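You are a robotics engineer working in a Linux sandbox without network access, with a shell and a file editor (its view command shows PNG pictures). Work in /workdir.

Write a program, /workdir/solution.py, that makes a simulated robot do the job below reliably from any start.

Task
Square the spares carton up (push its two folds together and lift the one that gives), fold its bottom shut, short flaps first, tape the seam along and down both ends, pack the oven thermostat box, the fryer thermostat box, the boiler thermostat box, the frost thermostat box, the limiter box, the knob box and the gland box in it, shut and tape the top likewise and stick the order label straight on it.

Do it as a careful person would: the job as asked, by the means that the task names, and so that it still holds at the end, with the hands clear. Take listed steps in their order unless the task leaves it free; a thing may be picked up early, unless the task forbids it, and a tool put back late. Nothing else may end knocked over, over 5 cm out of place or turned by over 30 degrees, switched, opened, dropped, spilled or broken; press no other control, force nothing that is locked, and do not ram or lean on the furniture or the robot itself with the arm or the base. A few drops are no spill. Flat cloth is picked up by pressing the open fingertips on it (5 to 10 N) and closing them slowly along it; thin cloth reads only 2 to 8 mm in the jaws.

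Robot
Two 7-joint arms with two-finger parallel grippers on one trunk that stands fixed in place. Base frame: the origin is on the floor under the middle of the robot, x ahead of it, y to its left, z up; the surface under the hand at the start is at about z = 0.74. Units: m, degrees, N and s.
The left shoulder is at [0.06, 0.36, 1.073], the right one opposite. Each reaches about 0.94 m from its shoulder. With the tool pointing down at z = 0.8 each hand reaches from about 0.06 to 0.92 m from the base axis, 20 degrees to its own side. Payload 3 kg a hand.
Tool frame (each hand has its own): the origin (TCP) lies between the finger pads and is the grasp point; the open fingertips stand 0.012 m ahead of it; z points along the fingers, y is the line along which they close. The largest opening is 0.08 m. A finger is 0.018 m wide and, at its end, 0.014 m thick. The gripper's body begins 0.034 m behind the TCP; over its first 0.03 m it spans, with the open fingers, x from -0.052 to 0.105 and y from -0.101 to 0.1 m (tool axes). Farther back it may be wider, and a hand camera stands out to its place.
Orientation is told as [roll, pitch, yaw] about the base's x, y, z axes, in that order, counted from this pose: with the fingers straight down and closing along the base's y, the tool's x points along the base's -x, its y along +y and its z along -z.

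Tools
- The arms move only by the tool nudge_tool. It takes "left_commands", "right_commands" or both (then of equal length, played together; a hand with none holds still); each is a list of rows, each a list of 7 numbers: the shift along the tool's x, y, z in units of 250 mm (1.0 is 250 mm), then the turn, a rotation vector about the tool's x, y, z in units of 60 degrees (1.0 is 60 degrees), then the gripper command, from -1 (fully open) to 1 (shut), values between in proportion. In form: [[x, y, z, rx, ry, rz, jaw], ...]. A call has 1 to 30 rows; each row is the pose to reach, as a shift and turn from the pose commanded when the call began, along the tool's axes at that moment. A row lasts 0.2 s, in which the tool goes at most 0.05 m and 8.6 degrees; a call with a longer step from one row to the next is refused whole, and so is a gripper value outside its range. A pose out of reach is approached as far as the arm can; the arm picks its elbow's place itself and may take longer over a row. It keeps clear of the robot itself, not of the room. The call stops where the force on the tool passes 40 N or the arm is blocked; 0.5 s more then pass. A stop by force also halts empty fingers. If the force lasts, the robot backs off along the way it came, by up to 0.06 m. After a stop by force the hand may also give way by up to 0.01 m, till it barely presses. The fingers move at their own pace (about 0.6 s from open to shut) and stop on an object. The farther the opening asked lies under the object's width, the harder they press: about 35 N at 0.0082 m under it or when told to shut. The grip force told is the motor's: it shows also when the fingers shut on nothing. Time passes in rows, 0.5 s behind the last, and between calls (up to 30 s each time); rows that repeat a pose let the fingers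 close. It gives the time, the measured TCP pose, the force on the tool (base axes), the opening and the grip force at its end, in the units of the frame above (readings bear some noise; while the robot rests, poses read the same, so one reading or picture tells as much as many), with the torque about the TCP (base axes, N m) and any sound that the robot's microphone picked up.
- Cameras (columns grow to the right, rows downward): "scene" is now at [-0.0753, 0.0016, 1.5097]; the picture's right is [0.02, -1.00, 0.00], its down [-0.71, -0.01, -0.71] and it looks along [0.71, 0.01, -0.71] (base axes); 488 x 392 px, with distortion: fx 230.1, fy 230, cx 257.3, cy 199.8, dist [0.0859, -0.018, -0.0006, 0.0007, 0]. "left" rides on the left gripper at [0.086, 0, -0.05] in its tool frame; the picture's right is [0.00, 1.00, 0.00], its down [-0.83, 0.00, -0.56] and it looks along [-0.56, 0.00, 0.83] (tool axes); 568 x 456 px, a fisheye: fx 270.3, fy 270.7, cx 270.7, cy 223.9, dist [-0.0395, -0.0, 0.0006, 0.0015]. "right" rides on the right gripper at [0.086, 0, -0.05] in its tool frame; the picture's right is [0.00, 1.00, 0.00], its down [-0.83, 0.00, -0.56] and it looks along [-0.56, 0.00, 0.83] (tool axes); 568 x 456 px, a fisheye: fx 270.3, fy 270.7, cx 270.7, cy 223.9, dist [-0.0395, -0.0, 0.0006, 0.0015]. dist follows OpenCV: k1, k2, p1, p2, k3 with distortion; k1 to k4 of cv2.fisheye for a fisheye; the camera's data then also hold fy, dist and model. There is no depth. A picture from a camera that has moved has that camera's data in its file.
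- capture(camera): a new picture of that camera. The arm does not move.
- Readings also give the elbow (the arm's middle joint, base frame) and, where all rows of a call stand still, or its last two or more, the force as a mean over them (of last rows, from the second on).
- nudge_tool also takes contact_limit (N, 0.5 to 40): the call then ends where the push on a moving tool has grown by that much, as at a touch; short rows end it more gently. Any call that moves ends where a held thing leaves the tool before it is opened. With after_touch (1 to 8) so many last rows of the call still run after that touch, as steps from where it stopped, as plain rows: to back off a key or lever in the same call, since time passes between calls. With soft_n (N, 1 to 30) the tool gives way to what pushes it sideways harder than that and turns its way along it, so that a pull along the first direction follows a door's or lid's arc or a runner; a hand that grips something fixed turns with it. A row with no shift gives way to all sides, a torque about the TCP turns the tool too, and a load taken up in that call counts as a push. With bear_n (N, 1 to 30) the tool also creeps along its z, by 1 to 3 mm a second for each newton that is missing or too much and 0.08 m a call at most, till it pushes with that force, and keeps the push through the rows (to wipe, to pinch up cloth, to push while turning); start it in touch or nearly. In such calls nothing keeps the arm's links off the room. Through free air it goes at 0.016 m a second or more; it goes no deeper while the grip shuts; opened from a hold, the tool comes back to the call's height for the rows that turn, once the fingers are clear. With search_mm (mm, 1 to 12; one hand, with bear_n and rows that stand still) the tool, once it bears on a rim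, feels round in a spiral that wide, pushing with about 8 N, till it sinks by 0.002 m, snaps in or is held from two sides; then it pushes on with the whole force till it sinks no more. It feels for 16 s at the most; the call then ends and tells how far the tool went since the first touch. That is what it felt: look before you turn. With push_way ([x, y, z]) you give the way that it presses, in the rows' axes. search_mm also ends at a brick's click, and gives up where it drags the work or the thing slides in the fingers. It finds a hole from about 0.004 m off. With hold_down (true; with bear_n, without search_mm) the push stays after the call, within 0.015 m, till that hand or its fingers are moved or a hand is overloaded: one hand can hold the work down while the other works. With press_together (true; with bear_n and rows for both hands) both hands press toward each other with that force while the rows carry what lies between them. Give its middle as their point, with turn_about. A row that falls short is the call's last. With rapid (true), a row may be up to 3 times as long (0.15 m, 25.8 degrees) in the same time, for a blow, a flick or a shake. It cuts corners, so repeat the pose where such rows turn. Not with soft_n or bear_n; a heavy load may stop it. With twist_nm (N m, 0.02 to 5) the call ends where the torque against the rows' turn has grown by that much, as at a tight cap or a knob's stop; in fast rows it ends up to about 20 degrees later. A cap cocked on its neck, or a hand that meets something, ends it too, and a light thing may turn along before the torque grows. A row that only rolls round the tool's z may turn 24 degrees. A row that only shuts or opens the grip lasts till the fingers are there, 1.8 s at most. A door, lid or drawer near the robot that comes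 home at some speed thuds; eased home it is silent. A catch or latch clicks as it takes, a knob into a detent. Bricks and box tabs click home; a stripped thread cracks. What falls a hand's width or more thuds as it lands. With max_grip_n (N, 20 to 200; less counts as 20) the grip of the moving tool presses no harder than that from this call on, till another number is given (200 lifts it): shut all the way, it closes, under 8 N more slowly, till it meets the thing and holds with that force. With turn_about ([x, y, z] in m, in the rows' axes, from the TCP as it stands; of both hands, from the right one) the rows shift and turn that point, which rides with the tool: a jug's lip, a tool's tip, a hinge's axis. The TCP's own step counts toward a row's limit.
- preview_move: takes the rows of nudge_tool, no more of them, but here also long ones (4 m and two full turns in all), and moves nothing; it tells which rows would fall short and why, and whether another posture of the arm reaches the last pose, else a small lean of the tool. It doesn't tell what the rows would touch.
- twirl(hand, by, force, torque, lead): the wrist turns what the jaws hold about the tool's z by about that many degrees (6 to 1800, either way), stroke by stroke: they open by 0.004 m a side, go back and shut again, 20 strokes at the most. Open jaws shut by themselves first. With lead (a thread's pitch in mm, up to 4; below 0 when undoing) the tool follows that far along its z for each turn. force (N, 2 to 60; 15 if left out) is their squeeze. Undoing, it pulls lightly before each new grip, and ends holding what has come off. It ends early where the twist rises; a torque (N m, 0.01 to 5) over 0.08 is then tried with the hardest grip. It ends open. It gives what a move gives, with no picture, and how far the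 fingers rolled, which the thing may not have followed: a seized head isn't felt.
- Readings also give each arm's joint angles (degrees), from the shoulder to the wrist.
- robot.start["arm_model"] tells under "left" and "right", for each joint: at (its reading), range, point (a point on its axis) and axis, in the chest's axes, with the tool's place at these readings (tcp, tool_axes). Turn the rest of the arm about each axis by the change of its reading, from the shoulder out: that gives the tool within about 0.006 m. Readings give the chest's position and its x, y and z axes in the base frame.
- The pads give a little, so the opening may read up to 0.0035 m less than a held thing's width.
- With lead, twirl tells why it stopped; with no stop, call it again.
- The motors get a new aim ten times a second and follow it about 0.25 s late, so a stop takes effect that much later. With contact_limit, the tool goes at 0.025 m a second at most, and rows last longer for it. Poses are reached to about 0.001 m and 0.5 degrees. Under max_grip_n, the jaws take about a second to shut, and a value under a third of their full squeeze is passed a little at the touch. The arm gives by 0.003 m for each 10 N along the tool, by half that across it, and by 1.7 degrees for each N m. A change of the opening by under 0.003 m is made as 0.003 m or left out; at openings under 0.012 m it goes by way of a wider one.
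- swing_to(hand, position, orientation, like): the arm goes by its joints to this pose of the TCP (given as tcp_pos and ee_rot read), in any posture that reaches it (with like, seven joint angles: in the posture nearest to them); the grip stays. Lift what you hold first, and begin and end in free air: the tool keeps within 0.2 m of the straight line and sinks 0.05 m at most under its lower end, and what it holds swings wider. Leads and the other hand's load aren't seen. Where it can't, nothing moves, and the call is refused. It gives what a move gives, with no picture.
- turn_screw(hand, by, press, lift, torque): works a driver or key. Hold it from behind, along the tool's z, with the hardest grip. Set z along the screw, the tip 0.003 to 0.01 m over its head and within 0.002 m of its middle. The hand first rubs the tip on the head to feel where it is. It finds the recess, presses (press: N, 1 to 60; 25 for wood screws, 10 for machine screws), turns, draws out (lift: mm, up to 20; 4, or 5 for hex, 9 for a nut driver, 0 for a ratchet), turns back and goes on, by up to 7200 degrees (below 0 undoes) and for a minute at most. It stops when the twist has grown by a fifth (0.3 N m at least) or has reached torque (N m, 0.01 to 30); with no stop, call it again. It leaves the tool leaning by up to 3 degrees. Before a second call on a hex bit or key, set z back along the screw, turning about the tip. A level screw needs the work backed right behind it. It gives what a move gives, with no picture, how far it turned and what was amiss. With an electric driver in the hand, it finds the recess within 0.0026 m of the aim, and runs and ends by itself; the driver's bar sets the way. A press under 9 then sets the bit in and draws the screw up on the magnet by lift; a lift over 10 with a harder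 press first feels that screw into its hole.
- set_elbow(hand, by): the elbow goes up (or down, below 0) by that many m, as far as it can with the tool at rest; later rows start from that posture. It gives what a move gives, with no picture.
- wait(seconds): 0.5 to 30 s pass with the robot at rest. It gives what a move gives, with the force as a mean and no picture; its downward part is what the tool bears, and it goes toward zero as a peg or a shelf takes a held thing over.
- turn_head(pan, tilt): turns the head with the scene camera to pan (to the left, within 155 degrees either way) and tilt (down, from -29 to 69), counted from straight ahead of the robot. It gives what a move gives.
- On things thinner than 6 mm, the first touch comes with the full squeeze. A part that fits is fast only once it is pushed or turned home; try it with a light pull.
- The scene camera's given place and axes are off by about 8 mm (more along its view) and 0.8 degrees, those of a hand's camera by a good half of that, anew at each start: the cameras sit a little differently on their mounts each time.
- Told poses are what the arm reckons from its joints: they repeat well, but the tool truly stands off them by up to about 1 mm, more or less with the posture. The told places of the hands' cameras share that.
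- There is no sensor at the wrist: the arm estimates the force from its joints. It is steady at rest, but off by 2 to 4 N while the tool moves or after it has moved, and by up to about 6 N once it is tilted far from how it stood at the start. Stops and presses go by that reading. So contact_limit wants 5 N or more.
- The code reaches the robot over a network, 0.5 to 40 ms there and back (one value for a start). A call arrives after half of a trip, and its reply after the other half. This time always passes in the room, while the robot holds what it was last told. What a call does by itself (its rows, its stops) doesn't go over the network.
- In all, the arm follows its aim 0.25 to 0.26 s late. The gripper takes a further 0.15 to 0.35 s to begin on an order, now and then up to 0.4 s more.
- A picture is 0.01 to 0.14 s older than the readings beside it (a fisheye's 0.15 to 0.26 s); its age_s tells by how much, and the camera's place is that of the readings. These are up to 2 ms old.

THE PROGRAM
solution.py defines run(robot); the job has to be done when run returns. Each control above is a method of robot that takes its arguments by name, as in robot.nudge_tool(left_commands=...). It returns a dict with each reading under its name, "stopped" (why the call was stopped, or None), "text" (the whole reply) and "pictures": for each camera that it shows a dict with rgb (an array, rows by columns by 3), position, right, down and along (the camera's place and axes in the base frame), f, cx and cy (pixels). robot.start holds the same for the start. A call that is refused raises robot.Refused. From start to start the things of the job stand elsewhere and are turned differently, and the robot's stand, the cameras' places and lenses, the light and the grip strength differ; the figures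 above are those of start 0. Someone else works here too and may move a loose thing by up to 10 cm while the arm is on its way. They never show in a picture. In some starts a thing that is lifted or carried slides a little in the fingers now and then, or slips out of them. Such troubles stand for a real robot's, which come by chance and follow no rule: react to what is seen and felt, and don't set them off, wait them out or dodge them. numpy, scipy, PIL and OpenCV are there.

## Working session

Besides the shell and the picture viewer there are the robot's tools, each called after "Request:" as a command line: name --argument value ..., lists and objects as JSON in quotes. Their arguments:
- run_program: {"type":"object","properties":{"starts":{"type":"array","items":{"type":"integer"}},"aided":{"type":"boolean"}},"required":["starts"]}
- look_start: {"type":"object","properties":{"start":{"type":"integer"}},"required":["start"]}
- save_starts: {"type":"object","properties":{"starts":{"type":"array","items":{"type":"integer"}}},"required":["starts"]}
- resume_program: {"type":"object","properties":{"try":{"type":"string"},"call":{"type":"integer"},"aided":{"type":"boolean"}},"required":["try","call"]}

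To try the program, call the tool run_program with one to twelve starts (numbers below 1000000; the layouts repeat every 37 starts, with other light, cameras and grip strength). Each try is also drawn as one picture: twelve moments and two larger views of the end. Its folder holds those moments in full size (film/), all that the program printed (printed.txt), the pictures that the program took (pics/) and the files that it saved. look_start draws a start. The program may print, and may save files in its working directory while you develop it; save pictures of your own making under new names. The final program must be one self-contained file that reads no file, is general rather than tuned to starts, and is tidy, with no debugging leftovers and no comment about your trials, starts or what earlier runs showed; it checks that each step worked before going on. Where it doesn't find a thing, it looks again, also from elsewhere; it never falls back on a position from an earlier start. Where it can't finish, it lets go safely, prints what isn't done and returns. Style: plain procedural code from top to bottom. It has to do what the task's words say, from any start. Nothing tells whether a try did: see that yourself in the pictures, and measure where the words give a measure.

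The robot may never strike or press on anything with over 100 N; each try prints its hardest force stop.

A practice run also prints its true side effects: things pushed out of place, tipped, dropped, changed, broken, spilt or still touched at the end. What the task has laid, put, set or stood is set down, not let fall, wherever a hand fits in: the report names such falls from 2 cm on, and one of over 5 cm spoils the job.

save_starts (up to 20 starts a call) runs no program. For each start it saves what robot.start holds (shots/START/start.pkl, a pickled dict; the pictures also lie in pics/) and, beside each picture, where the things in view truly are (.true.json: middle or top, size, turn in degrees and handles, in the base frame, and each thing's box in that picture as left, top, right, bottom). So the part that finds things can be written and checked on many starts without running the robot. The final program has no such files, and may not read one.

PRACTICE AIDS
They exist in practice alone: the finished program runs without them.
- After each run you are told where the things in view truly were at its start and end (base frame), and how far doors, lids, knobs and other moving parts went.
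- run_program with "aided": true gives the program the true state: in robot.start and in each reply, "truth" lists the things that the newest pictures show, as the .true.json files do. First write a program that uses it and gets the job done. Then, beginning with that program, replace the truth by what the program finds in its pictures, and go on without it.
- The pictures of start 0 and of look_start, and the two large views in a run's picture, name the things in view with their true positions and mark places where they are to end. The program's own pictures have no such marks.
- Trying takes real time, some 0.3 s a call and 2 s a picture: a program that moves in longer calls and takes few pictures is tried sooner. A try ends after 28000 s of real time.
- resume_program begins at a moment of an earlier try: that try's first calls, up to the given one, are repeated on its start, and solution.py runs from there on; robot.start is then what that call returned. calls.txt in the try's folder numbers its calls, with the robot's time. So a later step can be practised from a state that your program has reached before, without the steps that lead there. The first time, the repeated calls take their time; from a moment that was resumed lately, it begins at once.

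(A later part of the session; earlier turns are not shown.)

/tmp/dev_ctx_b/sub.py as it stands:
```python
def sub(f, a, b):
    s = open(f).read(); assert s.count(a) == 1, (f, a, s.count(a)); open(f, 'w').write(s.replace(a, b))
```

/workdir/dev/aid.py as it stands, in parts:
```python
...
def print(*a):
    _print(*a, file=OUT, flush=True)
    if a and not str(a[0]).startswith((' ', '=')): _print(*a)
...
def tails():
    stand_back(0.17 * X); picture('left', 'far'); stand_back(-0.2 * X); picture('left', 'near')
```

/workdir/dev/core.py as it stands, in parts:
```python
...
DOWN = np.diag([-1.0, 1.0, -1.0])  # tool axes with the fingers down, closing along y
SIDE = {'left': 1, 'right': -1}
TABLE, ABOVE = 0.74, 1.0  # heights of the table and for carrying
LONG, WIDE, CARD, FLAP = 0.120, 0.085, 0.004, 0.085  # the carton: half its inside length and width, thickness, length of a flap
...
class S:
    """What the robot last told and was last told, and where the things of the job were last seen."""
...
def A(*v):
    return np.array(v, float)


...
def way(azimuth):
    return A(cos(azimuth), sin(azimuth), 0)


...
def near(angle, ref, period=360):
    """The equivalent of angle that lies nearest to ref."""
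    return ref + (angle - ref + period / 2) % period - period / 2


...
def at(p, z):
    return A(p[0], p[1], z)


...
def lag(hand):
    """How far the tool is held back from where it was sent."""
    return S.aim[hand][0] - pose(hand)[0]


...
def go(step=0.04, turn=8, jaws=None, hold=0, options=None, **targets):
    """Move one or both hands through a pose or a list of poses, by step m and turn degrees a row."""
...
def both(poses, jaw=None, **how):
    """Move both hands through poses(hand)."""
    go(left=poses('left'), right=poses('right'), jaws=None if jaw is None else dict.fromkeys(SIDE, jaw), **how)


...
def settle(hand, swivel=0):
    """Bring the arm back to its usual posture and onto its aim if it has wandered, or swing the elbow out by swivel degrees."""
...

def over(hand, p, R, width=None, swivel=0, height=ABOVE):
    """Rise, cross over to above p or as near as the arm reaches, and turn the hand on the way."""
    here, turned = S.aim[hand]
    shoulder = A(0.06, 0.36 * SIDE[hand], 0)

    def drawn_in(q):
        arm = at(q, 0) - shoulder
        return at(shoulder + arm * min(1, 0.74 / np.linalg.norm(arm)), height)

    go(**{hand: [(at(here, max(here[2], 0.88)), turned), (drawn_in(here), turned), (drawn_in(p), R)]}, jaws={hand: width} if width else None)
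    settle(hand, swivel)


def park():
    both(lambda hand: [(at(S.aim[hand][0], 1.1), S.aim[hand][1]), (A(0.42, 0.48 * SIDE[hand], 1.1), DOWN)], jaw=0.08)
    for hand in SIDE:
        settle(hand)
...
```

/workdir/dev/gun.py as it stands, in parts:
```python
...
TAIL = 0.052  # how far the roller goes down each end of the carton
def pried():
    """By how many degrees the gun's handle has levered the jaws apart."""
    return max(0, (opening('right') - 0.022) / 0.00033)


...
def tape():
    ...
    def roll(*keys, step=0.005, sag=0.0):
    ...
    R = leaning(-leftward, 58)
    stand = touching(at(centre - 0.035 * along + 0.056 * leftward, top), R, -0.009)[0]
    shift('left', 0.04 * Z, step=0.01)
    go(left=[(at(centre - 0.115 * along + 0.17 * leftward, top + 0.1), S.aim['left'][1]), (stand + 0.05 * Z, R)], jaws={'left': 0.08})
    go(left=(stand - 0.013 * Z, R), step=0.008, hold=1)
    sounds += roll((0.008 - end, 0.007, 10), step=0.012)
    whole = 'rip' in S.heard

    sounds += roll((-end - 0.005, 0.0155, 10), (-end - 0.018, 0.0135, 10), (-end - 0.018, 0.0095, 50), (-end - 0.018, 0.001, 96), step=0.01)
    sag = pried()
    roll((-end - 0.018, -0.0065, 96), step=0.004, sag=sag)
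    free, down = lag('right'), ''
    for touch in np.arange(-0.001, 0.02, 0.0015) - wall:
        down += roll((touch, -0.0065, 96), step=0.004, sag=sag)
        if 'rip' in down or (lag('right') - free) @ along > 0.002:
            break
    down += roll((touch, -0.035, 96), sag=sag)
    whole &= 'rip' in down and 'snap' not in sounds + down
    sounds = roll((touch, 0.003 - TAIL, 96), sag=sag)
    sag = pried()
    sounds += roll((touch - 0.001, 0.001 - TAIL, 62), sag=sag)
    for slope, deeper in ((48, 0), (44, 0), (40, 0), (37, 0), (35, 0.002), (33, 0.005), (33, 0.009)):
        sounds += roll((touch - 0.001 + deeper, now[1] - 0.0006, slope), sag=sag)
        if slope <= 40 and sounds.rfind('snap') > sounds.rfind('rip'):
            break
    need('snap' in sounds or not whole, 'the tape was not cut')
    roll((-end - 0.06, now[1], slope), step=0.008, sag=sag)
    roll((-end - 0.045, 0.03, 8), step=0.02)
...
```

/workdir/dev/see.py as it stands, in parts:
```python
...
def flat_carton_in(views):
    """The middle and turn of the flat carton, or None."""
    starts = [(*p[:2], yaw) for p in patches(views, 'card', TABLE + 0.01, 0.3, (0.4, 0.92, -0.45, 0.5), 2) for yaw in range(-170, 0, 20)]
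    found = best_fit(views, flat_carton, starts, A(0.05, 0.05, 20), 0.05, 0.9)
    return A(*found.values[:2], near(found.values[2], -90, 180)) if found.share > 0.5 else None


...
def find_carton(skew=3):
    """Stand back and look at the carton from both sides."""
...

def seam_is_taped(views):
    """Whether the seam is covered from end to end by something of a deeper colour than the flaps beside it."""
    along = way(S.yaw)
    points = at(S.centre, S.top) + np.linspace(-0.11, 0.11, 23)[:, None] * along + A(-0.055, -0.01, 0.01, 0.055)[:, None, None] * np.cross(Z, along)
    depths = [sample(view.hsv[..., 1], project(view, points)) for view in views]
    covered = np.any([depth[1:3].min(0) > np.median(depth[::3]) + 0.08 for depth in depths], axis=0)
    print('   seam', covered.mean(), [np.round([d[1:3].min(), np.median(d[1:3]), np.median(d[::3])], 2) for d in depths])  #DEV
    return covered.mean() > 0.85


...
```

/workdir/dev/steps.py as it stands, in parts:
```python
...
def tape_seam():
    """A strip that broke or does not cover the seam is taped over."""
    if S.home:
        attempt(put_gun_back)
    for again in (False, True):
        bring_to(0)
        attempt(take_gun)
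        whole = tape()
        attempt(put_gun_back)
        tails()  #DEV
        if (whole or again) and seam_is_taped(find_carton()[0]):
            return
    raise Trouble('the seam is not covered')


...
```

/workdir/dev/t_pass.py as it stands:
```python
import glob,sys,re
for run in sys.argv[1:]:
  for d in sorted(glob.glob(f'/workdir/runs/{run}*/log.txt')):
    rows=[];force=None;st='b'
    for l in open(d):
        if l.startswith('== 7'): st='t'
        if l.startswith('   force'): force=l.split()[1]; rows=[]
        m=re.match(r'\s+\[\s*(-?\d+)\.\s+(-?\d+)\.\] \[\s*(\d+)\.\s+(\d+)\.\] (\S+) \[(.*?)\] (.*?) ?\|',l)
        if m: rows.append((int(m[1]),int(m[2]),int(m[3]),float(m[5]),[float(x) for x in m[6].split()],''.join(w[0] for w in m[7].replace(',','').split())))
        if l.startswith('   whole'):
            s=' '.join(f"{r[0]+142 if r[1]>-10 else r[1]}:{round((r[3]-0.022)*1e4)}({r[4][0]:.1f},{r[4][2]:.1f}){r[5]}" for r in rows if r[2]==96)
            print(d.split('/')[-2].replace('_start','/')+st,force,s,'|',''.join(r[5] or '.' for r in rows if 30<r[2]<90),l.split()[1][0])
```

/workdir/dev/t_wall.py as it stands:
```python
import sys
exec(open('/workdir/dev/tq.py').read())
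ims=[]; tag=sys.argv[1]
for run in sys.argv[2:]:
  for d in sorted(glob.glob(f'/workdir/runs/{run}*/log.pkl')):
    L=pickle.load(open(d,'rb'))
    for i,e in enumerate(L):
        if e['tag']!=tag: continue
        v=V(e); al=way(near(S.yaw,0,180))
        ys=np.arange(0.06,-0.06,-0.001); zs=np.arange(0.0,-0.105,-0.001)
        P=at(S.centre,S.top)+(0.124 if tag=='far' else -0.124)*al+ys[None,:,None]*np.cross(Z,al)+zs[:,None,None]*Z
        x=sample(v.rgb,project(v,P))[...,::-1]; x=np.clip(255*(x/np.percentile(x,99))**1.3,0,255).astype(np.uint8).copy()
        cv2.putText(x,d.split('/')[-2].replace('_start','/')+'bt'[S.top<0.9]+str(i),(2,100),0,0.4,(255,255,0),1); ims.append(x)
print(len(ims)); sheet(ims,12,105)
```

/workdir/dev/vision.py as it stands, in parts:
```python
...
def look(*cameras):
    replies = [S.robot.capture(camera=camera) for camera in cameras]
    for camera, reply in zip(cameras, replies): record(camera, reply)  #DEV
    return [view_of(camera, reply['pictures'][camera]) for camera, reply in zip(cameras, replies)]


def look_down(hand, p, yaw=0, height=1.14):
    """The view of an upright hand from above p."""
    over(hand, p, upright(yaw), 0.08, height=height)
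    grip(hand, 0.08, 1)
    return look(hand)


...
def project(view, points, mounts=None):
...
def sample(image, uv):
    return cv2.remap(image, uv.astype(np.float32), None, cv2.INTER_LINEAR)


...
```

```bash
cd /workdir/dev
cat > e1.py <<'E'
from sub import sub
sub('core.py', '''def over(hand, p, R, width=None, swivel=0, height=ABOVE):
    """Rise, cross over to above p or as near as the arm reaches, and turn the hand on the way."""
    here, turned = S.aim[hand]
    shoulder = A(0.06, 0.36 * SIDE[hand], 0)

    def drawn_in(q):
        arm = at(q, 0) - shoulder
        return at(shoulder + arm * min(1, 0.74 / np.linalg.norm(arm)), height)

    go(**{hand: [(at(here, max(here[2], 0.88)), turned), (drawn_in(here), turned), (drawn_in(p), R)]}, jaws={hand: width} if width else None)
    settle(hand, swivel)


def park():
    both(lambda hand: [(at(S.aim[hand][0], 1.1), S.aim[hand][1]), (A(0.42, 0.48 * SIDE[hand], 1.1), DOWN)], jaw=0.08)
''', '''def drawn_in(hand, p, height):
    """The place at this height above p, or as near to it as the arm reaches."""
    shoulder = A(0.06, 0.36 * SIDE[hand], 0)
    arm = at(p, 0) - shoulder
    return at(shoulder + arm * min(1, 0.74 / np.linalg.norm(arm)), height)


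def rising(hand, height):
    p, R = S.aim[hand]
    return [(at(p, max(p[2], 0.88)), R), (drawn_in(hand, p, height), R)]


def over(hand, p, R, width=None, swivel=0, height=ABOVE):
    """Rise, cross over to above p and turn the hand on the way."""
    go(**{hand: rising(hand, height) + [(drawn_in(hand, p, height), R)]}, jaws={hand: width} if width else None)
    settle(hand, swivel)


def park():
    both(lambda hand: rising(hand, 1.1) + [(A(0.42, 0.48 * SIDE[hand], 1.1), DOWN)], jaw=0.08)
''')
sub('see.py', 'if found.share > 0.5 else None', 'if found.share > 0.45 else None')
sub('see.py', '''def seam_is_taped(views):
    """Whether the seam is covered from end to end by something of a deeper colour than the flaps beside it."""
    along = way(S.yaw)
    points = at(S.centre, S.top) + np.linspace(-0.11, 0.11, 23)[:, None] * along + A(-0.055, -0.01, 0.01, 0.055)[:, None, None] * np.cross(Z, along)
    depths = [sample(view.hsv[..., 1], project(view, points)) for view in views]
    covered = np.any([depth[1:3].min(0) > np.median(depth[::3]) + 0.08 for depth in depths], axis=0)
    print('   seam', covered.mean(), [np.round([d[1:3].min(), np.median(d[1:3]), np.median(d[::3])], 2) for d in depths])  #DEV
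    return covered.mean() > 0.85
''', '''def is_taped(views, start, end):
    """Whether a line on the carton, from its upper middle along and up, is of a deeper colour than the card on both sides."""
    line = np.linspace(start, end, 23) @ A(way(near(S.yaw, 0, 180)), Z)
    points = at(S.centre, S.top) + line + A(-0.055, -0.01, 0.01, 0.055)[:, None, None] * way(S.yaw + 90)
    depths = [sample(view.hsv[..., 1], project(view, points)) for view in views]
    covered = np.any([depth[1:3].min(0) > np.median(depth[::3]) + 0.08 for depth in depths], axis=0)
    print('   seam', start, covered.mean(), [np.round([d[1:3].min(), np.median(d[1:3]), np.median(d[::3])], 2).tolist() for d in depths])  #DEV
    return covered.mean() > 0.85


def seam_is_taped():
    return is_taped(find_carton()[0], (-0.11, 0), (0.11, 0))


def end_is_taped(end):
    """Whether the tape runs down the far (1) or the near (-1) end wall."""
    views = look_down('left', S.centre + A(0.15 * end, 0.1, 0), -90 - 75 * end, S.top + 0.08)
    return is_taped(views, (end * (LONG + CARD), -0.012), (end * (LONG + CARD), -0.04))
''')
sub('steps.py', '''        tails()  #DEV
        if (whole or again) and seam_is_taped(find_carton()[0]):
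            return
''', '''        if seam_is_taped() and (again or (whole and end_is_taped(1) and end_is_taped(-1))):
            if again: end_is_taped(1); end_is_taped(-1)  #DEV
            return
''')
sub('steps.py', '"""A strip that broke or does not cover the seam is taped over."""', '"""A strip that broke or falls short is taped over."""')
sub('gun.py', '''    sounds += roll((-end - 0.005, 0.0155, 10), (-end - 0.018, 0.0135, 10), (-end - 0.018, 0.0095, 50), (-end - 0.018, 0.001, 96), step=0.01)
    sag = pried()
    roll((-end - 0.018, -0.0065, 96), step=0.004, sag=sag)
    free, down = lag('right'), ''
    for touch in np.arange(-0.001, 0.02, 0.0015) - wall:
        down += roll((touch, -0.0065, 96), step=0.004, sag=sag)
        if 'rip' in down or (lag('right') - free) @ along > 0.002:
            break
    down += roll((touch, -0.035, 96), sag=sag)
    whole &= 'rip' in down and 'snap' not in sounds + down
    sounds = roll((touch, 0.003 - TAIL, 96), sag=sag)
''', '''    clear = -wall - 0.013  # round the edge, on which the roller would catch
    sounds += roll((-end - 0.005, 0.0155, 10), (clear, 0.0135, 10), (clear, 0.0095, 50), (clear, 0.001, 96), step=0.01)
    sag = pried()
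    roll((clear, -0.0065, 96), step=0.004, sag=sag)
    free, down = lag('right'), ''
    for touch in np.arange(-0.0085, 0.02, 0.0015) - wall:
        stuck = 'rip' in down
        down += roll((touch, -0.0065, 96), step=0.004, sag=sag)
        if stuck or (lag('right') - free) @ along > (0.001 if 'rip' in down else 0.002):
            break
    down += roll((touch, -0.035, 96), sag=sag)
    whole &= 'rip' in down and 'snap' not in sounds + down
    sounds = roll((touch, 0.003 - TAIL, 96), sag=sag)
''')
E
PYTHONPATH=. python3 e1.py; sed -i "s/r\[0\]+142/r[0]+142/" t_pass.py; ./m.py - 0 9 4
```

```text
(no output)
```

Request:
run_program --starts '[73,69,97,59,71,40,9,92,54,36]' --aided true

```text
start 73: the program ran to its end; ended at 974 s after 501 calls; force stops 0; side effects: none; picture: runs/113_start73/film.png
truly, at the start (base frame, m): spares carton middle [0.584, 0.122, 0.742], turned -88.0 degrees; oven thermostat box middle [0.483, 0.363, 0.76], turned -175.0 degrees; spares carton inside top [0.54, 0.121, 0.828], turned -88.0 degrees; fryer thermostat box middle [0.666, 0.303, 0.76], turned -115.0 degrees; boiler thermostat box middle [0.813, 0.384, 0.76], turned -53.0 degrees; frost thermostat box middle [0.602, 0.407, 0.76], turned 75.0 degrees; limiter box middle [0.702, 0.485, 0.758], turned -144.0 degrees; knob box middle [0.715, 0.399, 0.761], turned -85.0 degrees; gland box middle [0.68, 0.577, 0.755], turned 71.0 degrees; order label middle [0.76, -0.457, 0.815], turned -100.0 degrees; spares carton back bottom flap middle [0.496, -0.05, 0.752], turned to 0.0 degrees (shut 90.0, open 0.0); spares carton back wall middle [0.59, -0.047, 0.752], turned to 178.0 degrees (shut 90.0, open 0.0); spares carton front bottom flap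 middle [0.491, 0.119, 0.742], turned to 0.0 degrees (shut 90.0, open 0.0); spares carton left bottom flap middle [0.493, 0.155, 0.749], turned to 0.0 degrees (shut 90.0, open 0.0); spares carton left wall middle [0.583, 0.157, 0.749], turned to 2.0 degrees (shut 90.0, open 0.0); spares carton back top flap middle [0.684, -0.045, 0.752], turned to 0.0 degrees (shut 90.0, open 0.0)
truly, at the end (base frame, m): spares carton middle [0.637, 0.139, 0.792], turned -1.0 degrees; order label middle [0.636, 0.01, 0.845], turned -90.0 degrees
truly, parts that move: spares carton back bottom flap turns from 90 (shut) to 0 (open) degrees: 0 at the start, 0 to 90.3 on the way, 90 at the end; spares carton back wall turns from 90 (shut) to 0 (open) degrees: 178 at the start, 45 to 178 on the way, 90.1 at the end; spares carton front bottom flap turns from 90 (shut) to 0 (open) degrees: 0 at the start, 0 to 90.3 on the way, 90.1 at the end; spares carton left bottom flap turns from 90 (shut) to 0 (open) degrees: 0 at the start, 0 to 99.2 on the way, 89.9 at the end; spares carton left wall turns from 90 (shut) to 0 (open) degrees: 2 at the start, 2 to 135 on the way, 89.9 at the end; spares carton back top flap turns from 90 (shut) to 0 (open) degrees: 0 at the start, -25.4 to 90.3 on the way, 90.2 at the end; spares carton left top flap turns from 90 (shut) to 0 (open) degrees: 0 at the start, 0 to 99.6 on the way, 89.9 at the end; spares carton front top flap turns from 90 (shut) to 0 (open) degrees: 0 at the start, -24.9 to 90.3 on the way, 90.2 at the end
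The label lies 0.6 degrees off the seam.
The carton is packed, taped and labelled.

start 69: the program ran to its end; ended at 1146 s after 596 calls; force stops 0; side effects: none; picture: runs/113_start69/film.png
truly, at the start (base frame, m): spares carton middle [0.591, 0.005, 0.742], turned -94.0 degrees; oven thermostat box middle [0.638, 0.363, 0.76], turned 100.0 degrees; spares carton inside top [0.547, 0.008, 0.828], turned -94.0 degrees; fryer thermostat box middle [0.588, 0.461, 0.76], turned 32.0 degrees; boiler thermostat box middle [0.747, 0.29, 0.76], turned 154.0 degrees; frost thermostat box middle [0.561, 0.205, 0.76], turned 85.0 degrees; limiter box middle [0.653, 0.232, 0.758], turned -22.0 degrees; knob box middle [0.842, 0.367, 0.761], turned -179.0 degrees; gland box middle [0.756, 0.195, 0.755], turned 172.0 degrees; order label middle [0.601, -0.522, 0.815], turned -84.0 degrees; spares carton back wall middle [0.579, -0.165, 0.752], turned to 178.0 degrees (shut 90.0, open 0.0); spares carton back top flap middle [0.672, -0.172, 0.752], turned to 0.0 degrees (shut 90.0, open 0.0); spares carton back bottom flap middle [0.485, -0.158, 0.752], turned to 0.0 degrees (shut 90.0, open 0.0); red tape gun middle [0.65, -0.349, 0.769], turned -9.0 degrees; spares carton front top flap middle [0.685, -0.002, 0.742], turned to 0.0 degrees (shut 90.0, open 0.0); spares carton left wall middle [0.594, 0.04, 0.749], turned to 2.0 degrees (shut 90.0, open 0.0)
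truly, at the end (base frame, m): spares carton middle [0.635, 0.077, 0.792], turned 0.0 degrees; order label middle [0.636, -0.053, 0.845], turned -89.0 degrees; label feeder middle [0.627, -0.519, 0.777], turned -84.0 degrees; red tape gun middle [0.654, -0.339, 0.769], turned -10.0 degrees
truly, parts that move: spares carton back wall turns from 90 (shut) to 0 (open) degrees: 178 at the start, 45 to 178 on the way, 90.1 at the end; spares carton back top flap turns from 90 (shut) to 0 (open) degrees: 0 at the start, -23.6 to 90.3 on the way, 90.2 at the end; spares carton back bottom flap turns from 90 (shut) to 0 (open) degrees: 0 at the start, 0 to 90.3 on the way, 90 at the end; spares carton front top flap turns from 90 (shut) to 0 (open) degrees: 0 at the start, -24.5 to 90.3 on the way, 90.2 at the end; spares carton left wall turns from 90 (shut) to 0 (open) degrees: 2 at the start, 2 to 135 on the way, 89.9 at the end; spares carton left bottom flap turns from 90 (shut) to 0 (open) degrees: 0 at the start, 0 to 99.6 on the way, 89.8 at the end; spares carton front bottom flap turns from 90 (shut) to 0 (open) degrees: 0 at the start, 0 to 90.3 on the way, 90 at the end; spares carton left top flap turns from 90 (shut) to 0 (open) degrees: 0 at the start, 0 to 99.6 on the way, 89.9 at the end
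The frost thermostat box: the frost thermostat box is not in the jaws
The oven thermostat box: stopped in row 6 (left hand): the held thing left the tool; the commanded pose is now the measured one
The fryer thermostat box: stopped in row 20 (left hand): the held thing left the tool; the commanded pose is now the measured one
The limiter box: stopped in row 4 (left hand): the held thing left the tool; the commanded pose is now the measured one
The label lies 0.8 degrees off the seam.
The carton is packed, taped and labelled.

start 97: the program ran to its end; ended at 1090 s after 543 calls; force stops 0; side effects: none; picture: runs/113_start97/film.png
truly, at the start (base frame, m): spares carton middle [0.687, 0.019, 0.742], turned -75.0 degrees; oven thermostat box middle [0.759, 0.332, 0.76], turned 111.0 degrees; spares carton inside top [0.644, 0.007, 0.828], turned -75.0 degrees; fryer thermostat box middle [0.507, 0.296, 0.76], turned 84.0 degrees; boiler thermostat box middle [0.656, 0.25, 0.76], turned 114.0 degrees; frost thermostat box middle [0.503, 0.166, 0.76], turned -30.0 degrees; limiter box middle [0.606, 0.361, 0.758], turned -174.0 degrees; knob box middle [0.868, 0.228, 0.761], turned 149.0 degrees; gland box middle [0.773, 0.458, 0.755], turned 115.0 degrees; order label middle [0.683, -0.53, 0.815], turned -127.0 degrees; spares carton back bottom flap middle [0.64, -0.17, 0.752], turned to 0.0 degrees (shut 90.0, open 0.0); spares carton front bottom flap middle [0.596, -0.005, 0.742], turned to 0.0 degrees (shut 90.0, open 0.0); spares carton left bottom flap middle [0.591, 0.03, 0.749], turned to 0.0 degrees (shut 90.0, open 0.0); spares carton left wall middle [0.678, 0.052, 0.749], turned to 2.0 degrees (shut 90.0, open 0.0);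 spares carton back wall middle [0.73, -0.146, 0.752], turned to 178.0 degrees (shut 90.0, open 0.0); red tape gun middle [0.65, -0.357, 0.769], turned 0.0 degrees
truly, at the end (base frame, m): spares carton middle [0.63, 0.072, 0.792], turned 2.0 degrees; order label middle [0.639, -0.058, 0.845], turned -87.0 degrees; label feeder middle [0.703, -0.546, 0.777], turned -127.0 degrees; red tape gun middle [0.651, -0.354, 0.769], turned 0.0 degrees
truly, parts that move: spares carton back bottom flap turns from 90 (shut) to 0 (open) degrees: 0 at the start, 0 to 90.3 on the way, 90 at the end; spares carton front bottom flap turns from 90 (shut) to 0 (open) degrees: 0 at the start, 0 to 90.3 on the way, 90 at the end; spares carton left bottom flap turns from 90 (shut) to 0 (open) degrees: 0 at the start, 0 to 99.3 on the way, 89.9 at the end; spares carton left wall turns from 90 (shut) to 0 (open) degrees: 2 at the start, 2 to 135 on the way, 89.9 at the end; spares carton back wall turns from 90 (shut) to 0 (open) degrees: 178 at the start, 45 to 178 on the way, 90.1 at the end; spares carton left top flap turns from 90 (shut) to 0 (open) degrees: 0 at the start, 0 to 99.6 on the way, 89.9 at the end; spares carton front top flap turns from 90 (shut) to 0 (open) degrees: 0 at the start, -25 to 90.3 on the way, 90.2 at the end; spares carton back top flap turns from 90 (shut) to 0 (open) degrees: 0 at the start, -24.5 to 90.3 on the way, 90.2 at the end
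The label lies 0.0 degrees off the seam.
The carton is packed, taped and labelled.

start 59: the program ran to its end; ended at 996 s after 508 calls; force stops 0; side effects: none; picture: runs/113_start59/film.png
truly, at the start (base frame, m): spares carton middle [0.664, 0.206, 0.742], turned -72.0 degrees; oven thermostat box middle [0.656, 0.481, 0.76], turned -87.0 degrees; spares carton inside top [0.621, 0.192, 0.828], turned -72.0 degrees; fryer thermostat box middle [0.631, 0.381, 0.76], turned -88.0 degrees; boiler thermostat box middle [0.757, 0.423, 0.76], turned 158.0 degrees; frost thermostat box middle [0.864, 0.316, 0.76], turned 89.0 degrees; limiter box middle [0.513, 0.392, 0.758], turned 165.0 degrees; knob box middle [0.549, 0.496, 0.761], turned 5.0 degrees; gland box middle [0.737, 0.575, 0.755], turned 82.0 degrees; order label middle [0.706, -0.469, 0.815], turned -80.0 degrees; spares carton back bottom flap middle [0.627, 0.016, 0.752], turned to 0.0 degrees (shut 90.0, open 0.0); spares carton back wall middle [0.716, 0.044, 0.752], turned to 178.0 degrees (shut 90.0, open 0.0); spares carton front bottom flap middle [0.574, 0.177, 0.742], turned to 0.0 degrees (shut 90.0, open 0.0); spares carton back top flap middle [0.805, 0.073, 0.752], turned to 0.0 degrees (shut 90.0, open 0.0); spares carton left bottom flap middle [0.567, 0.212, 0.749], turned to 0.0 degrees (shut 90.0, open 0.0); spares carton left wall middle [0.653, 0.24, 0.749], turned to 2.0 degrees (shut 90.0, open 0.0)
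truly, at the end (base frame, m): spares carton middle [0.635, 0.116, 0.792], turned -1.0 degrees; order label middle [0.636, -0.014, 0.845], turned -90.0 degrees
truly, parts that move: spares carton back bottom flap turns from 90 (shut) to 0 (open) degrees: 0 at the start, 0 to 90.3 on the way, 90 at the end; spares carton back wall turns from 90 (shut) to 0 (open) degrees: 178 at the start, 45 to 178 on the way, 90 at the end; spares carton front bottom flap turns from 90 (shut) to 0 (open) degrees: 0 at the start, 0 to 90.3 on the way, 90 at the end; spares carton back top flap turns from 90 (shut) to 0 (open) degrees: 0 at the start, -24.5 to 90.3 on the way, 90.2 at the end; spares carton left bottom flap turns from 90 (shut) to 0 (open) degrees: 0 at the start, 0 to 99.2 on the way, 89.8 at the end; spares carton left wall turns from 90 (shut) to 0 (open) degrees: 2 at the start, 2 to 135 on the way, 90 at the end; spares carton left top flap turns from 90 (shut) to 0 (open) degrees: 0 at the start, 0 to 99.5 on the way, 89.9 at the end; spares carton front top flap turns from 90 (shut) to 0 (open) degrees: 0 at the start, -24.8 to 90.3 on the way, 90.2 at the end
The label lies 1.0 degrees off the seam.
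The carton is packed, taped and labelled.

start 71: the program ran to its end; ended at 1070 s after 548 calls; force stops 0; side effects: none; picture: runs/113_start71/film.png
truly, at the start (base frame, m): spares carton middle [0.635, 0.02, 0.742], turned -90.0 degrees; oven thermostat box middle [0.61, 0.23, 0.76], turned -85.0 degrees; spares carton inside top [0.59, 0.02, 0.828], turned -90.0 degrees; fryer thermostat box middle [0.739, 0.39, 0.76], turned -107.0 degrees; boiler thermostat box middle [0.753, 0.27, 0.76], turned -106.0 degrees; frost thermostat box middle [0.534, 0.399, 0.76], turned -98.0 degrees; limiter box middle [0.501, 0.304, 0.758], turned 31.0 degrees; knob box middle [0.876, 0.301, 0.761], turned 118.0 degrees; gland box middle [0.873, 0.197, 0.755], turned 159.0 degrees; order label middle [0.675, -0.535, 0.815], turned -90.0 degrees; spares carton back wall middle [0.635, -0.15, 0.752], turned to 178.0 degrees (shut 90.0, open 0.0); spares carton back bottom flap middle [0.541, -0.15, 0.752], turned to 0.0 degrees (shut 90.0, open 0.0); spares carton back top flap middle [0.729, -0.15, 0.752], turned to 0.0 degrees (shut 90.0, open 0.0); spares carton front bottom flap middle [0.541, 0.02, 0.742], turned to 0.0 degrees (shut 90.0, open 0.0); spares carton left bottom flap middle [0.545, 0.055, 0.749], turned to 0.0 degrees (shut 90.0, open 0.0); spares carton left wall middle [0.635, 0.055, 0.749], turned to 2.0 degrees (shut 90.0, open 0.0)
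truly, at the end (base frame, m): spares carton middle [0.635, 0.078, 0.792], turned 0.0 degrees; order label middle [0.636, -0.053, 0.845], turned -88.0 degrees; label feeder middle [0.701, -0.535, 0.777], turned -90.0 degrees; red tape gun middle [0.651, -0.362, 0.769], turned 0.0 degrees
truly, parts that move: spares carton back wall turns from 90 (shut) to 0 (open) degrees: 178 at the start, 45 to 178 on the way, 90.2 at the end; spares carton back bottom flap turns from 90 (shut) to 0 (open) degrees: 0 at the start, 0 to 90.3 on the way, 90 at the end; spares carton back top flap turns from 90 (shut) to 0 (open) degrees: 0 at the start, -24.7 to 90.3 on the way, 90.1 at the end; spares carton front bottom flap turns from 90 (shut) to 0 (open) degrees: 0 at the start, 0 to 90.3 on the way, 90.1 at the end; spares carton left bottom flap turns from 90 (shut) to 0 (open) degrees: 0 at the start, 0 to 98.9 on the way, 89.8 at the end; spares carton left wall turns from 90 (shut) to 0 (open) degrees: 2 at the start, 2 to 135 on the way, 89.8 at the end; spares carton left top flap turns from 90 (shut) to 0 (open) degrees: 0 at the start, 0 to 99.2 on the way, 89.9 at the end; spares carton front top flap turns from 90 (shut) to 0 (open) degrees: 0 at the start, -24.9 to 90.3 on the way, 90.2 at the end
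The label lies 1.7 degrees off the seam.
The carton is packed, taped and labelled.

start 40: the program ran to its end; ended at 1043 s after 533 calls; force stops 0; side effects: none; picture: runs/113_start40/film.png
truly, at the start (base frame, m): spares carton middle [0.541, 0.021, 0.742], turned -86.0 degrees; oven thermostat box middle [0.521, 0.266, 0.76], turned -95.0 degrees; spares carton inside top [0.496, 0.018, 0.828], turned -86.0 degrees; fryer thermostat box middle [0.631, 0.237, 0.76], turned -100.0 degrees; boiler thermostat box middle [0.757, 0.014, 0.76], turned 98.0 degrees; frost thermostat box middle [0.531, 0.356, 0.76], turned -173.0 degrees; limiter box middle [0.628, 0.341, 0.758], turned 80.0 degrees; knob box middle [0.79, 0.166, 0.761], turned -110.0 degrees; gland box middle [0.755, 0.395, 0.755], turned 13.0 degrees; order label middle [0.703, -0.528, 0.815], turned -93.0 degrees; spares carton back top flap middle [0.648, -0.141, 0.752], turned to 0.0 degrees (shut 90.0, open 0.0); red tape gun middle [0.727, -0.339, 0.769], turned 5.0 degrees; spares carton back wall middle [0.554, -0.148, 0.752], turned to 178.0 degrees (shut 90.0, open 0.0); spares carton back bottom flap middle [0.46, -0.155, 0.752], turned to 0.0 degrees (shut 90.0, open 0.0); spares carton left wall middle [0.538, 0.056, 0.749], turned to 2.0 degrees (shut 90.0, open 0.0); spares carton left top flap middle [0.628, 0.063, 0.749], turned to 0.0 degrees (shut 90.0, open 0.0)
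truly, at the end (base frame, m): spares carton middle [0.634, 0.077, 0.792], turned -1.0 degrees; order label middle [0.634, -0.053, 0.845], turned -89.0 degrees
truly, parts that move: spares carton back top flap turns from 90 (shut) to 0 (open) degrees: 0 at the start, -24.7 to 90.3 on the way, 90.2 at the end; spares carton back wall turns from 90 (shut) to 0 (open) degrees: 178 at the start, 45 to 178 on the way, 90.1 at the end; spares carton back bottom flap turns from 90 (shut) to 0 (open) degrees: 0 at the start, 0 to 90.3 on the way, 90 at the end; spares carton left wall turns from 90 (shut) to 0 (open) degrees: 2 at the start, 2 to 135 on the way, 89.9 at the end; spares carton left top flap turns from 90 (shut) to 0 (open) degrees: 0 at the start, 0 to 99.3 on the way, 89.9 at the end; spares carton left bottom flap turns from 90 (shut) to 0 (open) degrees: 0 at the start, 0 to 99.4 on the way, 89.8 at the end; spares carton front bottom flap turns from 90 (shut) to 0 (open) degrees: 0 at the start, 0 to 90.3 on the way, 90.1 at the end; spares carton front top flap turns from 90 (shut) to 0 (open) degrees: 0 at the start, -24.9 to 90.3 on the way, 90.2 at the end
The boiler thermostat box: stopped in row 4 (left hand): the force on the tool changed by as much as was asked; the commanded pose now lies on the row's line, as far along as the tool got
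The label lies 1.1 degrees off the seam.
The carton is packed, taped and labelled.

start 9: the program ran to its end; ended at 260 s after 135 calls; force stops 0; side effects: none; picture: runs/113_start9/film.png
truly, at the start (base frame, m): oven thermostat box middle [0.585, 0.365, 0.76], turned -88.0 degrees; spares carton inside top [0.64, 0.17, 0.828], turned -90.0 degrees; fryer thermostat box middle [0.874, 0.353, 0.76], turned 77.0 degrees; boiler thermostat box middle [0.817, 0.541, 0.76], turned -103.0 degrees; frost thermostat box middle [0.67, 0.356, 0.76], turned 0.0 degrees; limiter box middle [0.746, 0.362, 0.758], turned -169.0 degrees; knob box middle [0.66, 0.555, 0.761], turned -121.0 degrees; gland box middle [0.878, 0.272, 0.755], turned 179.0 degrees; order label middle [0.725, -0.385, 0.815], turned -90.0 degrees; spares carton back bottom flap middle [0.591, 0.0, 0.752], turned to 0.0 degrees (shut 90.0, open 0.0); spares carton back wall middle [0.685, 0.0, 0.752], turned to 178.0 degrees (shut 90.0, open 0.0); spares carton front bottom flap middle [0.591, 0.17, 0.742], turned to 0.0 degrees (shut 90.0, open 0.0); spares carton left bottom flap middle [0.595, 0.205, 0.749], turned to 0.0 degrees (shut 90.0, open 0.0); spares carton left wall middle [0.685, 0.205, 0.749], turned to 2.0 degrees (shut 90.0, open 0.0); spares carton back top flap middle [0.779, 0.0, 0.752], turned to 0.0 degrees (shut 90.0, open 0.0); red tape gun middle [0.704, -0.225, 0.769], turned 0.0 degrees
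truly, at the end (base frame, m): spares carton middle [0.565, 0.118, 0.876], turned -130.0 degrees; oven thermostat box middle [0.585, 0.365, 0.76], turned -88.0 degrees; spares carton inside top [0.632, 0.063, 0.921], turned -130.0 degrees; boiler thermostat box middle [0.817, 0.541, 0.76], turned -103.0 degrees; frost thermostat box middle [0.565, 0.491, 0.76], turned 0.0 degrees; limiter box middle [0.746, 0.362, 0.758], turned -169.0 degrees; knob box middle [0.66, 0.555, 0.761], turned -121.0 degrees; gland box middle [0.565, 0.632, 0.755], turned 90.0 degrees; order label middle [0.725, -0.385, 0.815], turned -90.0 degrees; spares carton left bottom flap middle [0.719, 0.17, 0.966], turned to 1.5 degrees (shut 90.0, open 0.0); spares carton right bottom flap middle [0.565, -0.016, 0.966], turned to 1.4 degrees (shut 90.0, open 0.0); spares carton left wall middle [0.719, 0.171, 0.876], turned to 101.6 degrees (shut 90.0, open 0.0); spares carton right wall middle [0.565, -0.017, 0.876], turned to 101.6 degrees (shut 90.0, open 0.0); spares carton left top flap middle [0.719, 0.171, 0.787], turned to -0.0 degrees (shut 90.0, open 0.0); spares carton back bottom flap middle [0.719, 0.036, 0.97], turned to -0.9 degrees (shut 90.0, open 0.0); spares carton front bottom flap middle [0.564, 0.119, 0.97], turned to -1.1 degrees (shut 90.0, open 0.0)
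truly, parts that move: spares carton back bottom flap turns from 90 (shut) to 0 (open) degrees: 0 at the start, -1.3 to 0 on the way, -0.9 at the end; spares carton back wall turns from 90 (shut) to 0 (open) degrees: 178 at the start, 45 to 178 on the way, 78.4 at the end; spares carton front bottom flap turns from 90 (shut) to 0 (open) degrees: 0 at the start, -1.1 to 0 on the way, -1.1 at the end; spares carton left bottom flap turns from 90 (shut) to 0 (open) degrees: 0 at the start, 0 to 2 on the way, 1.5 at the end; spares carton left wall turns from 90 (shut) to 0 (open) degrees: 2 at the start, 2 to 135 on the way, 101.6 at the end; spares carton back top flap turns from 90 (shut) to 0 (open) degrees: 0 at the start, 0 to 0 on the way, 0 at the end; spares carton left top flap turns from 90 (shut) to 0 (open) degrees: 0 at the start, 0 to 0 on the way, -0 at the end; spares carton front top flap turns from 90 (shut) to 0 (open) degrees: 0 at the start, 0 to 0 on the way, 0 at the end
fold_flaps: a pose is out of reach
fold_flaps: a pose is out of reach
fold_flaps: a pose is out of reach
Not done: fold the bottom shut; tape the bottom; turn the carton over; pack the boxes; fold the top shut; tape the top; stick the label on.

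start 92: the program ran to its end; ended at 1073 s after 543 calls; force stops 0; side effects: none; picture: runs/113_start92/film.png
truly, at the start (base frame, m): spares carton middle [0.578, 0.085, 0.742], turned -76.0 degrees; oven thermostat box middle [0.526, 0.29, 0.76], turned -80.0 degrees; spares carton inside top [0.534, 0.074, 0.828], turned -76.0 degrees; fryer thermostat box middle [0.643, 0.392, 0.76], turned 155.0 degrees; boiler thermostat box middle [0.85, 0.248, 0.76], turned -99.0 degrees; frost thermostat box middle [0.53, 0.413, 0.76], turned 43.0 degrees; limiter box middle [0.728, 0.272, 0.758], turned 157.0 degrees; knob box middle [0.75, 0.451, 0.761], turned 8.0 degrees; gland box middle [0.918, 0.384, 0.755], turned 2.0 degrees; order label middle [0.709, -0.506, 0.815], turned -112.0 degrees; spares carton back bottom flap middle [0.526, -0.102, 0.752], turned to 0.0 degrees (shut 90.0, open 0.0); spares carton back wall middle [0.617, -0.08, 0.752], turned to 178.0 degrees (shut 90.0, open 0.0); spares carton front bottom flap middle [0.486, 0.063, 0.742], turned to 0.0 degrees (shut 90.0, open 0.0); spares carton left bottom flap middle [0.482, 0.098, 0.749], turned to 0.0 degrees (shut 90.0, open 0.0); spares carton left wall middle [0.569, 0.119, 0.749], turned to 2.0 degrees (shut 90.0, open 0.0); spares carton back top flap middle [0.709, -0.058, 0.752], turned to 0.0 degrees (shut 90.0, open 0.0)
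truly, at the end (base frame, m): spares carton middle [0.634, 0.09, 0.792], turned 0.0 degrees; order label middle [0.636, -0.04, 0.845], turned -88.0 degrees; red tape gun middle [0.622, -0.294, 0.769], turned -14.0 degrees
truly, parts that move: spares carton back bottom flap turns from 90 (shut) to 0 (open) degrees: 0 at the start, 0 to 90.3 on the way, 90 at the end; spares carton back wall turns from 90 (shut) to 0 (open) degrees: 178 at the start, 45 to 178 on the way, 90.1 at the end; spares carton front bottom flap turns from 90 (shut) to 0 (open) degrees: 0 at the start, 0 to 90.3 on the way, 90.1 at the end; spares carton left bottom flap turns from 90 (shut) to 0 (open) degrees: 0 at the start, 0 to 99.6 on the way, 89.8 at the end; spares carton left wall turns from 90 (shut) to 0 (open) degrees: 2 at the start, 2 to 135 on the way, 89.9 at the end; spares carton back top flap turns from 90 (shut) to 0 (open) degrees: 0 at the start, -25 to 90.3 on the way, 90.2 at the end; spares carton left top flap turns from 90 (shut) to 0 (open) degrees: 0 at the start, 0 to 99.6 on the way, 89.9 at the end; spares carton front top flap turns from 90 (shut) to 0 (open) degrees: 0 at the start, -24.9 to 90.3 on the way, 90.2 at the end
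The label lies 2.2 degrees off the seam.
The carton is packed, taped and labelled.

start 54: the program ran to its end; ended at 976 s after 502 calls; force stops 0; side effects: none; picture: runs/113_start54/film.png
truly, at the start (base frame, m): spares carton middle [0.635, 0.12, 0.742], turned -90.0 degrees; oven thermostat box middle [0.645, 0.467, 0.76], turned -6.0 degrees; spares carton inside top [0.59, 0.12, 0.828], turned -90.0 degrees; fryer thermostat box middle [0.525, 0.497, 0.76], turned -35.0 degrees; boiler thermostat box middle [0.847, 0.442, 0.76], turned -161.0 degrees; frost thermostat box middle [0.726, 0.303, 0.76], turned 30.0 degrees; limiter box middle [0.622, 0.353, 0.758], turned -68.0 degrees; knob box middle [0.743, 0.503, 0.761], turned 25.0 degrees; gland box middle [0.844, 0.32, 0.755], turned -169.0 degrees; order label middle [0.675, -0.435, 0.815], turned -90.0 degrees; spares carton back wall middle [0.635, -0.05, 0.752], turned to 178.0 degrees (shut 90.0, open 0.0); spares carton back bottom flap middle [0.541, -0.05, 0.752], turned to 0.0 degrees (shut 90.0, open 0.0); spares carton back top flap middle [0.729, -0.05, 0.752], turned to 0.0 degrees (shut 90.0, open 0.0); spares carton left wall middle [0.635, 0.155, 0.749], turned to 2.0 degrees (shut 90.0, open 0.0); spares carton front bottom flap middle [0.541, 0.12, 0.742], turned to 0.0 degrees (shut 90.0, open 0.0); spares carton front top flap middle [0.729, 0.12, 0.742], turned to 0.0 degrees (shut 90.0, open 0.0)
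truly, at the end (base frame, m): spares carton middle [0.633, 0.106, 0.792], turned 0.0 degrees; order label middle [0.636, -0.024, 0.845], turned -89.0 degrees; label feeder middle [0.701, -0.435, 0.777], turned -90.0 degrees
truly, parts that move: spares carton back wall turns from 90 (shut) to 0 (open) degrees: 178 at the start, 45 to 178 on the way, 90.2 at the end; spares carton back bottom flap turns from 90 (shut) to 0 (open) degrees: 0 at the start, 0 to 90.3 on the way, 90 at the end; spares carton back top flap turns from 90 (shut) to 0 (open) degrees: 0 at the start, -24.5 to 90.3 on the way, 90.2 at the end; spares carton left wall turns from 90 (shut) to 0 (open) degrees: 2 at the start, 2 to 135 on the way, 89.8 at the end; spares carton front bottom flap turns from 90 (shut) to 0 (open) degrees: 0 at the start, 0 to 90.3 on the way, 90.1 at the end; spares carton front top flap turns from 90 (shut) to 0 (open) degrees: 0 at the start, -24.5 to 90.3 on the way, 90.2 at the end; spares carton left bottom flap turns from 90 (shut) to 0 (open) degrees: 0 at the start, 0 to 99.5 on the way, 89.8 at the end; spares carton left top flap turns from 90 (shut) to 0 (open) degrees: 0 at the start, 0 to 99.6 on the way, 89.9 at the end
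The label lies 0.0 degrees off the seam.
The carton is packed, taped and labelled.

start 36: the program ran to its end; ended at 971 s after 491 calls; force stops 0; side effects: none; picture: runs/113_start36/film.png
truly, at the start (base frame, m): spares carton middle [0.584, 0.122, 0.742], turned -88.0 degrees; oven thermostat box middle [0.483, 0.363, 0.76], turned -175.0 degrees; spares carton inside top [0.54, 0.121, 0.828], turned -88.0 degrees; fryer thermostat box middle [0.666, 0.303, 0.76], turned -115.0 degrees; boiler thermostat box middle [0.813, 0.384, 0.76], turned -53.0 degrees; frost thermostat box middle [0.602, 0.407, 0.76], turned 75.0 degrees; limiter box middle [0.702, 0.485, 0.758], turned -144.0 degrees; knob box middle [0.715, 0.399, 0.761], turned -85.0 degrees; gland box middle [0.68, 0.577, 0.755], turned 71.0 degrees; order label middle [0.76, -0.457, 0.815], turned -100.0 degrees; spares carton back wall middle [0.59, -0.047, 0.752], turned to 178.0 degrees (shut 90.0, open 0.0); spares carton back top flap middle [0.684, -0.045, 0.752], turned to 0.0 degrees (shut 90.0, open 0.0); spares carton back bottom flap middle [0.496, -0.05, 0.752], turned to 0.0 degrees (shut 90.0, open 0.0); spares carton front top flap middle [0.678, 0.125, 0.742], turned to 0.0 degrees (shut 90.0, open 0.0); spares carton left wall middle [0.583, 0.157, 0.749], turned to 2.0 degrees (shut 90.0, open 0.0); spares carton left top flap middle [0.673, 0.16, 0.749], turned to 0.0 degrees (shut 90.0, open 0.0)
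truly, at the end (base frame, m): spares carton middle [0.636, 0.14, 0.792], turned 0.0 degrees; order label middle [0.637, 0.009, 0.845], turned -90.0 degrees
truly, parts that move: spares carton back wall turns from 90 (shut) to 0 (open) degrees: 178 at the start, 45 to 178 on the way, 90.1 at the end; spares carton back top flap turns from 90 (shut) to 0 (open) degrees: 0 at the start, -24.9 to 90.3 on the way, 90.2 at the end; spares carton back bottom flap turns from 90 (shut) to 0 (open) degrees: 0 at the start, 0 to 90.3 on the way, 90.1 at the end; spares carton front top flap turns from 90 (shut) to 0 (open) degrees: 0 at the start, -24.4 to 90.3 on the way, 90.2 at the end; spares carton left wall turns from 90 (shut) to 0 (open) degrees: 2 at the start, 2 to 135 on the way, 89.9 at the end; spares carton left top flap turns from 90 (shut) to 0 (open) degrees: 0 at the start, 0 to 99.7 on the way, 89.9 at the end; spares carton left bottom flap turns from 90 (shut) to 0 (open) degrees: 0 at the start, 0 to 99.2 on the way, 89.8 at the end; spares carton front bottom flap turns from 90 (shut) to 0 (open) degrees: 0 at the start, 0 to 90.3 on the way, 90.1 at the end
The label lies 0.6 degrees off the seam.
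The carton is packed, taped and labelled.
```

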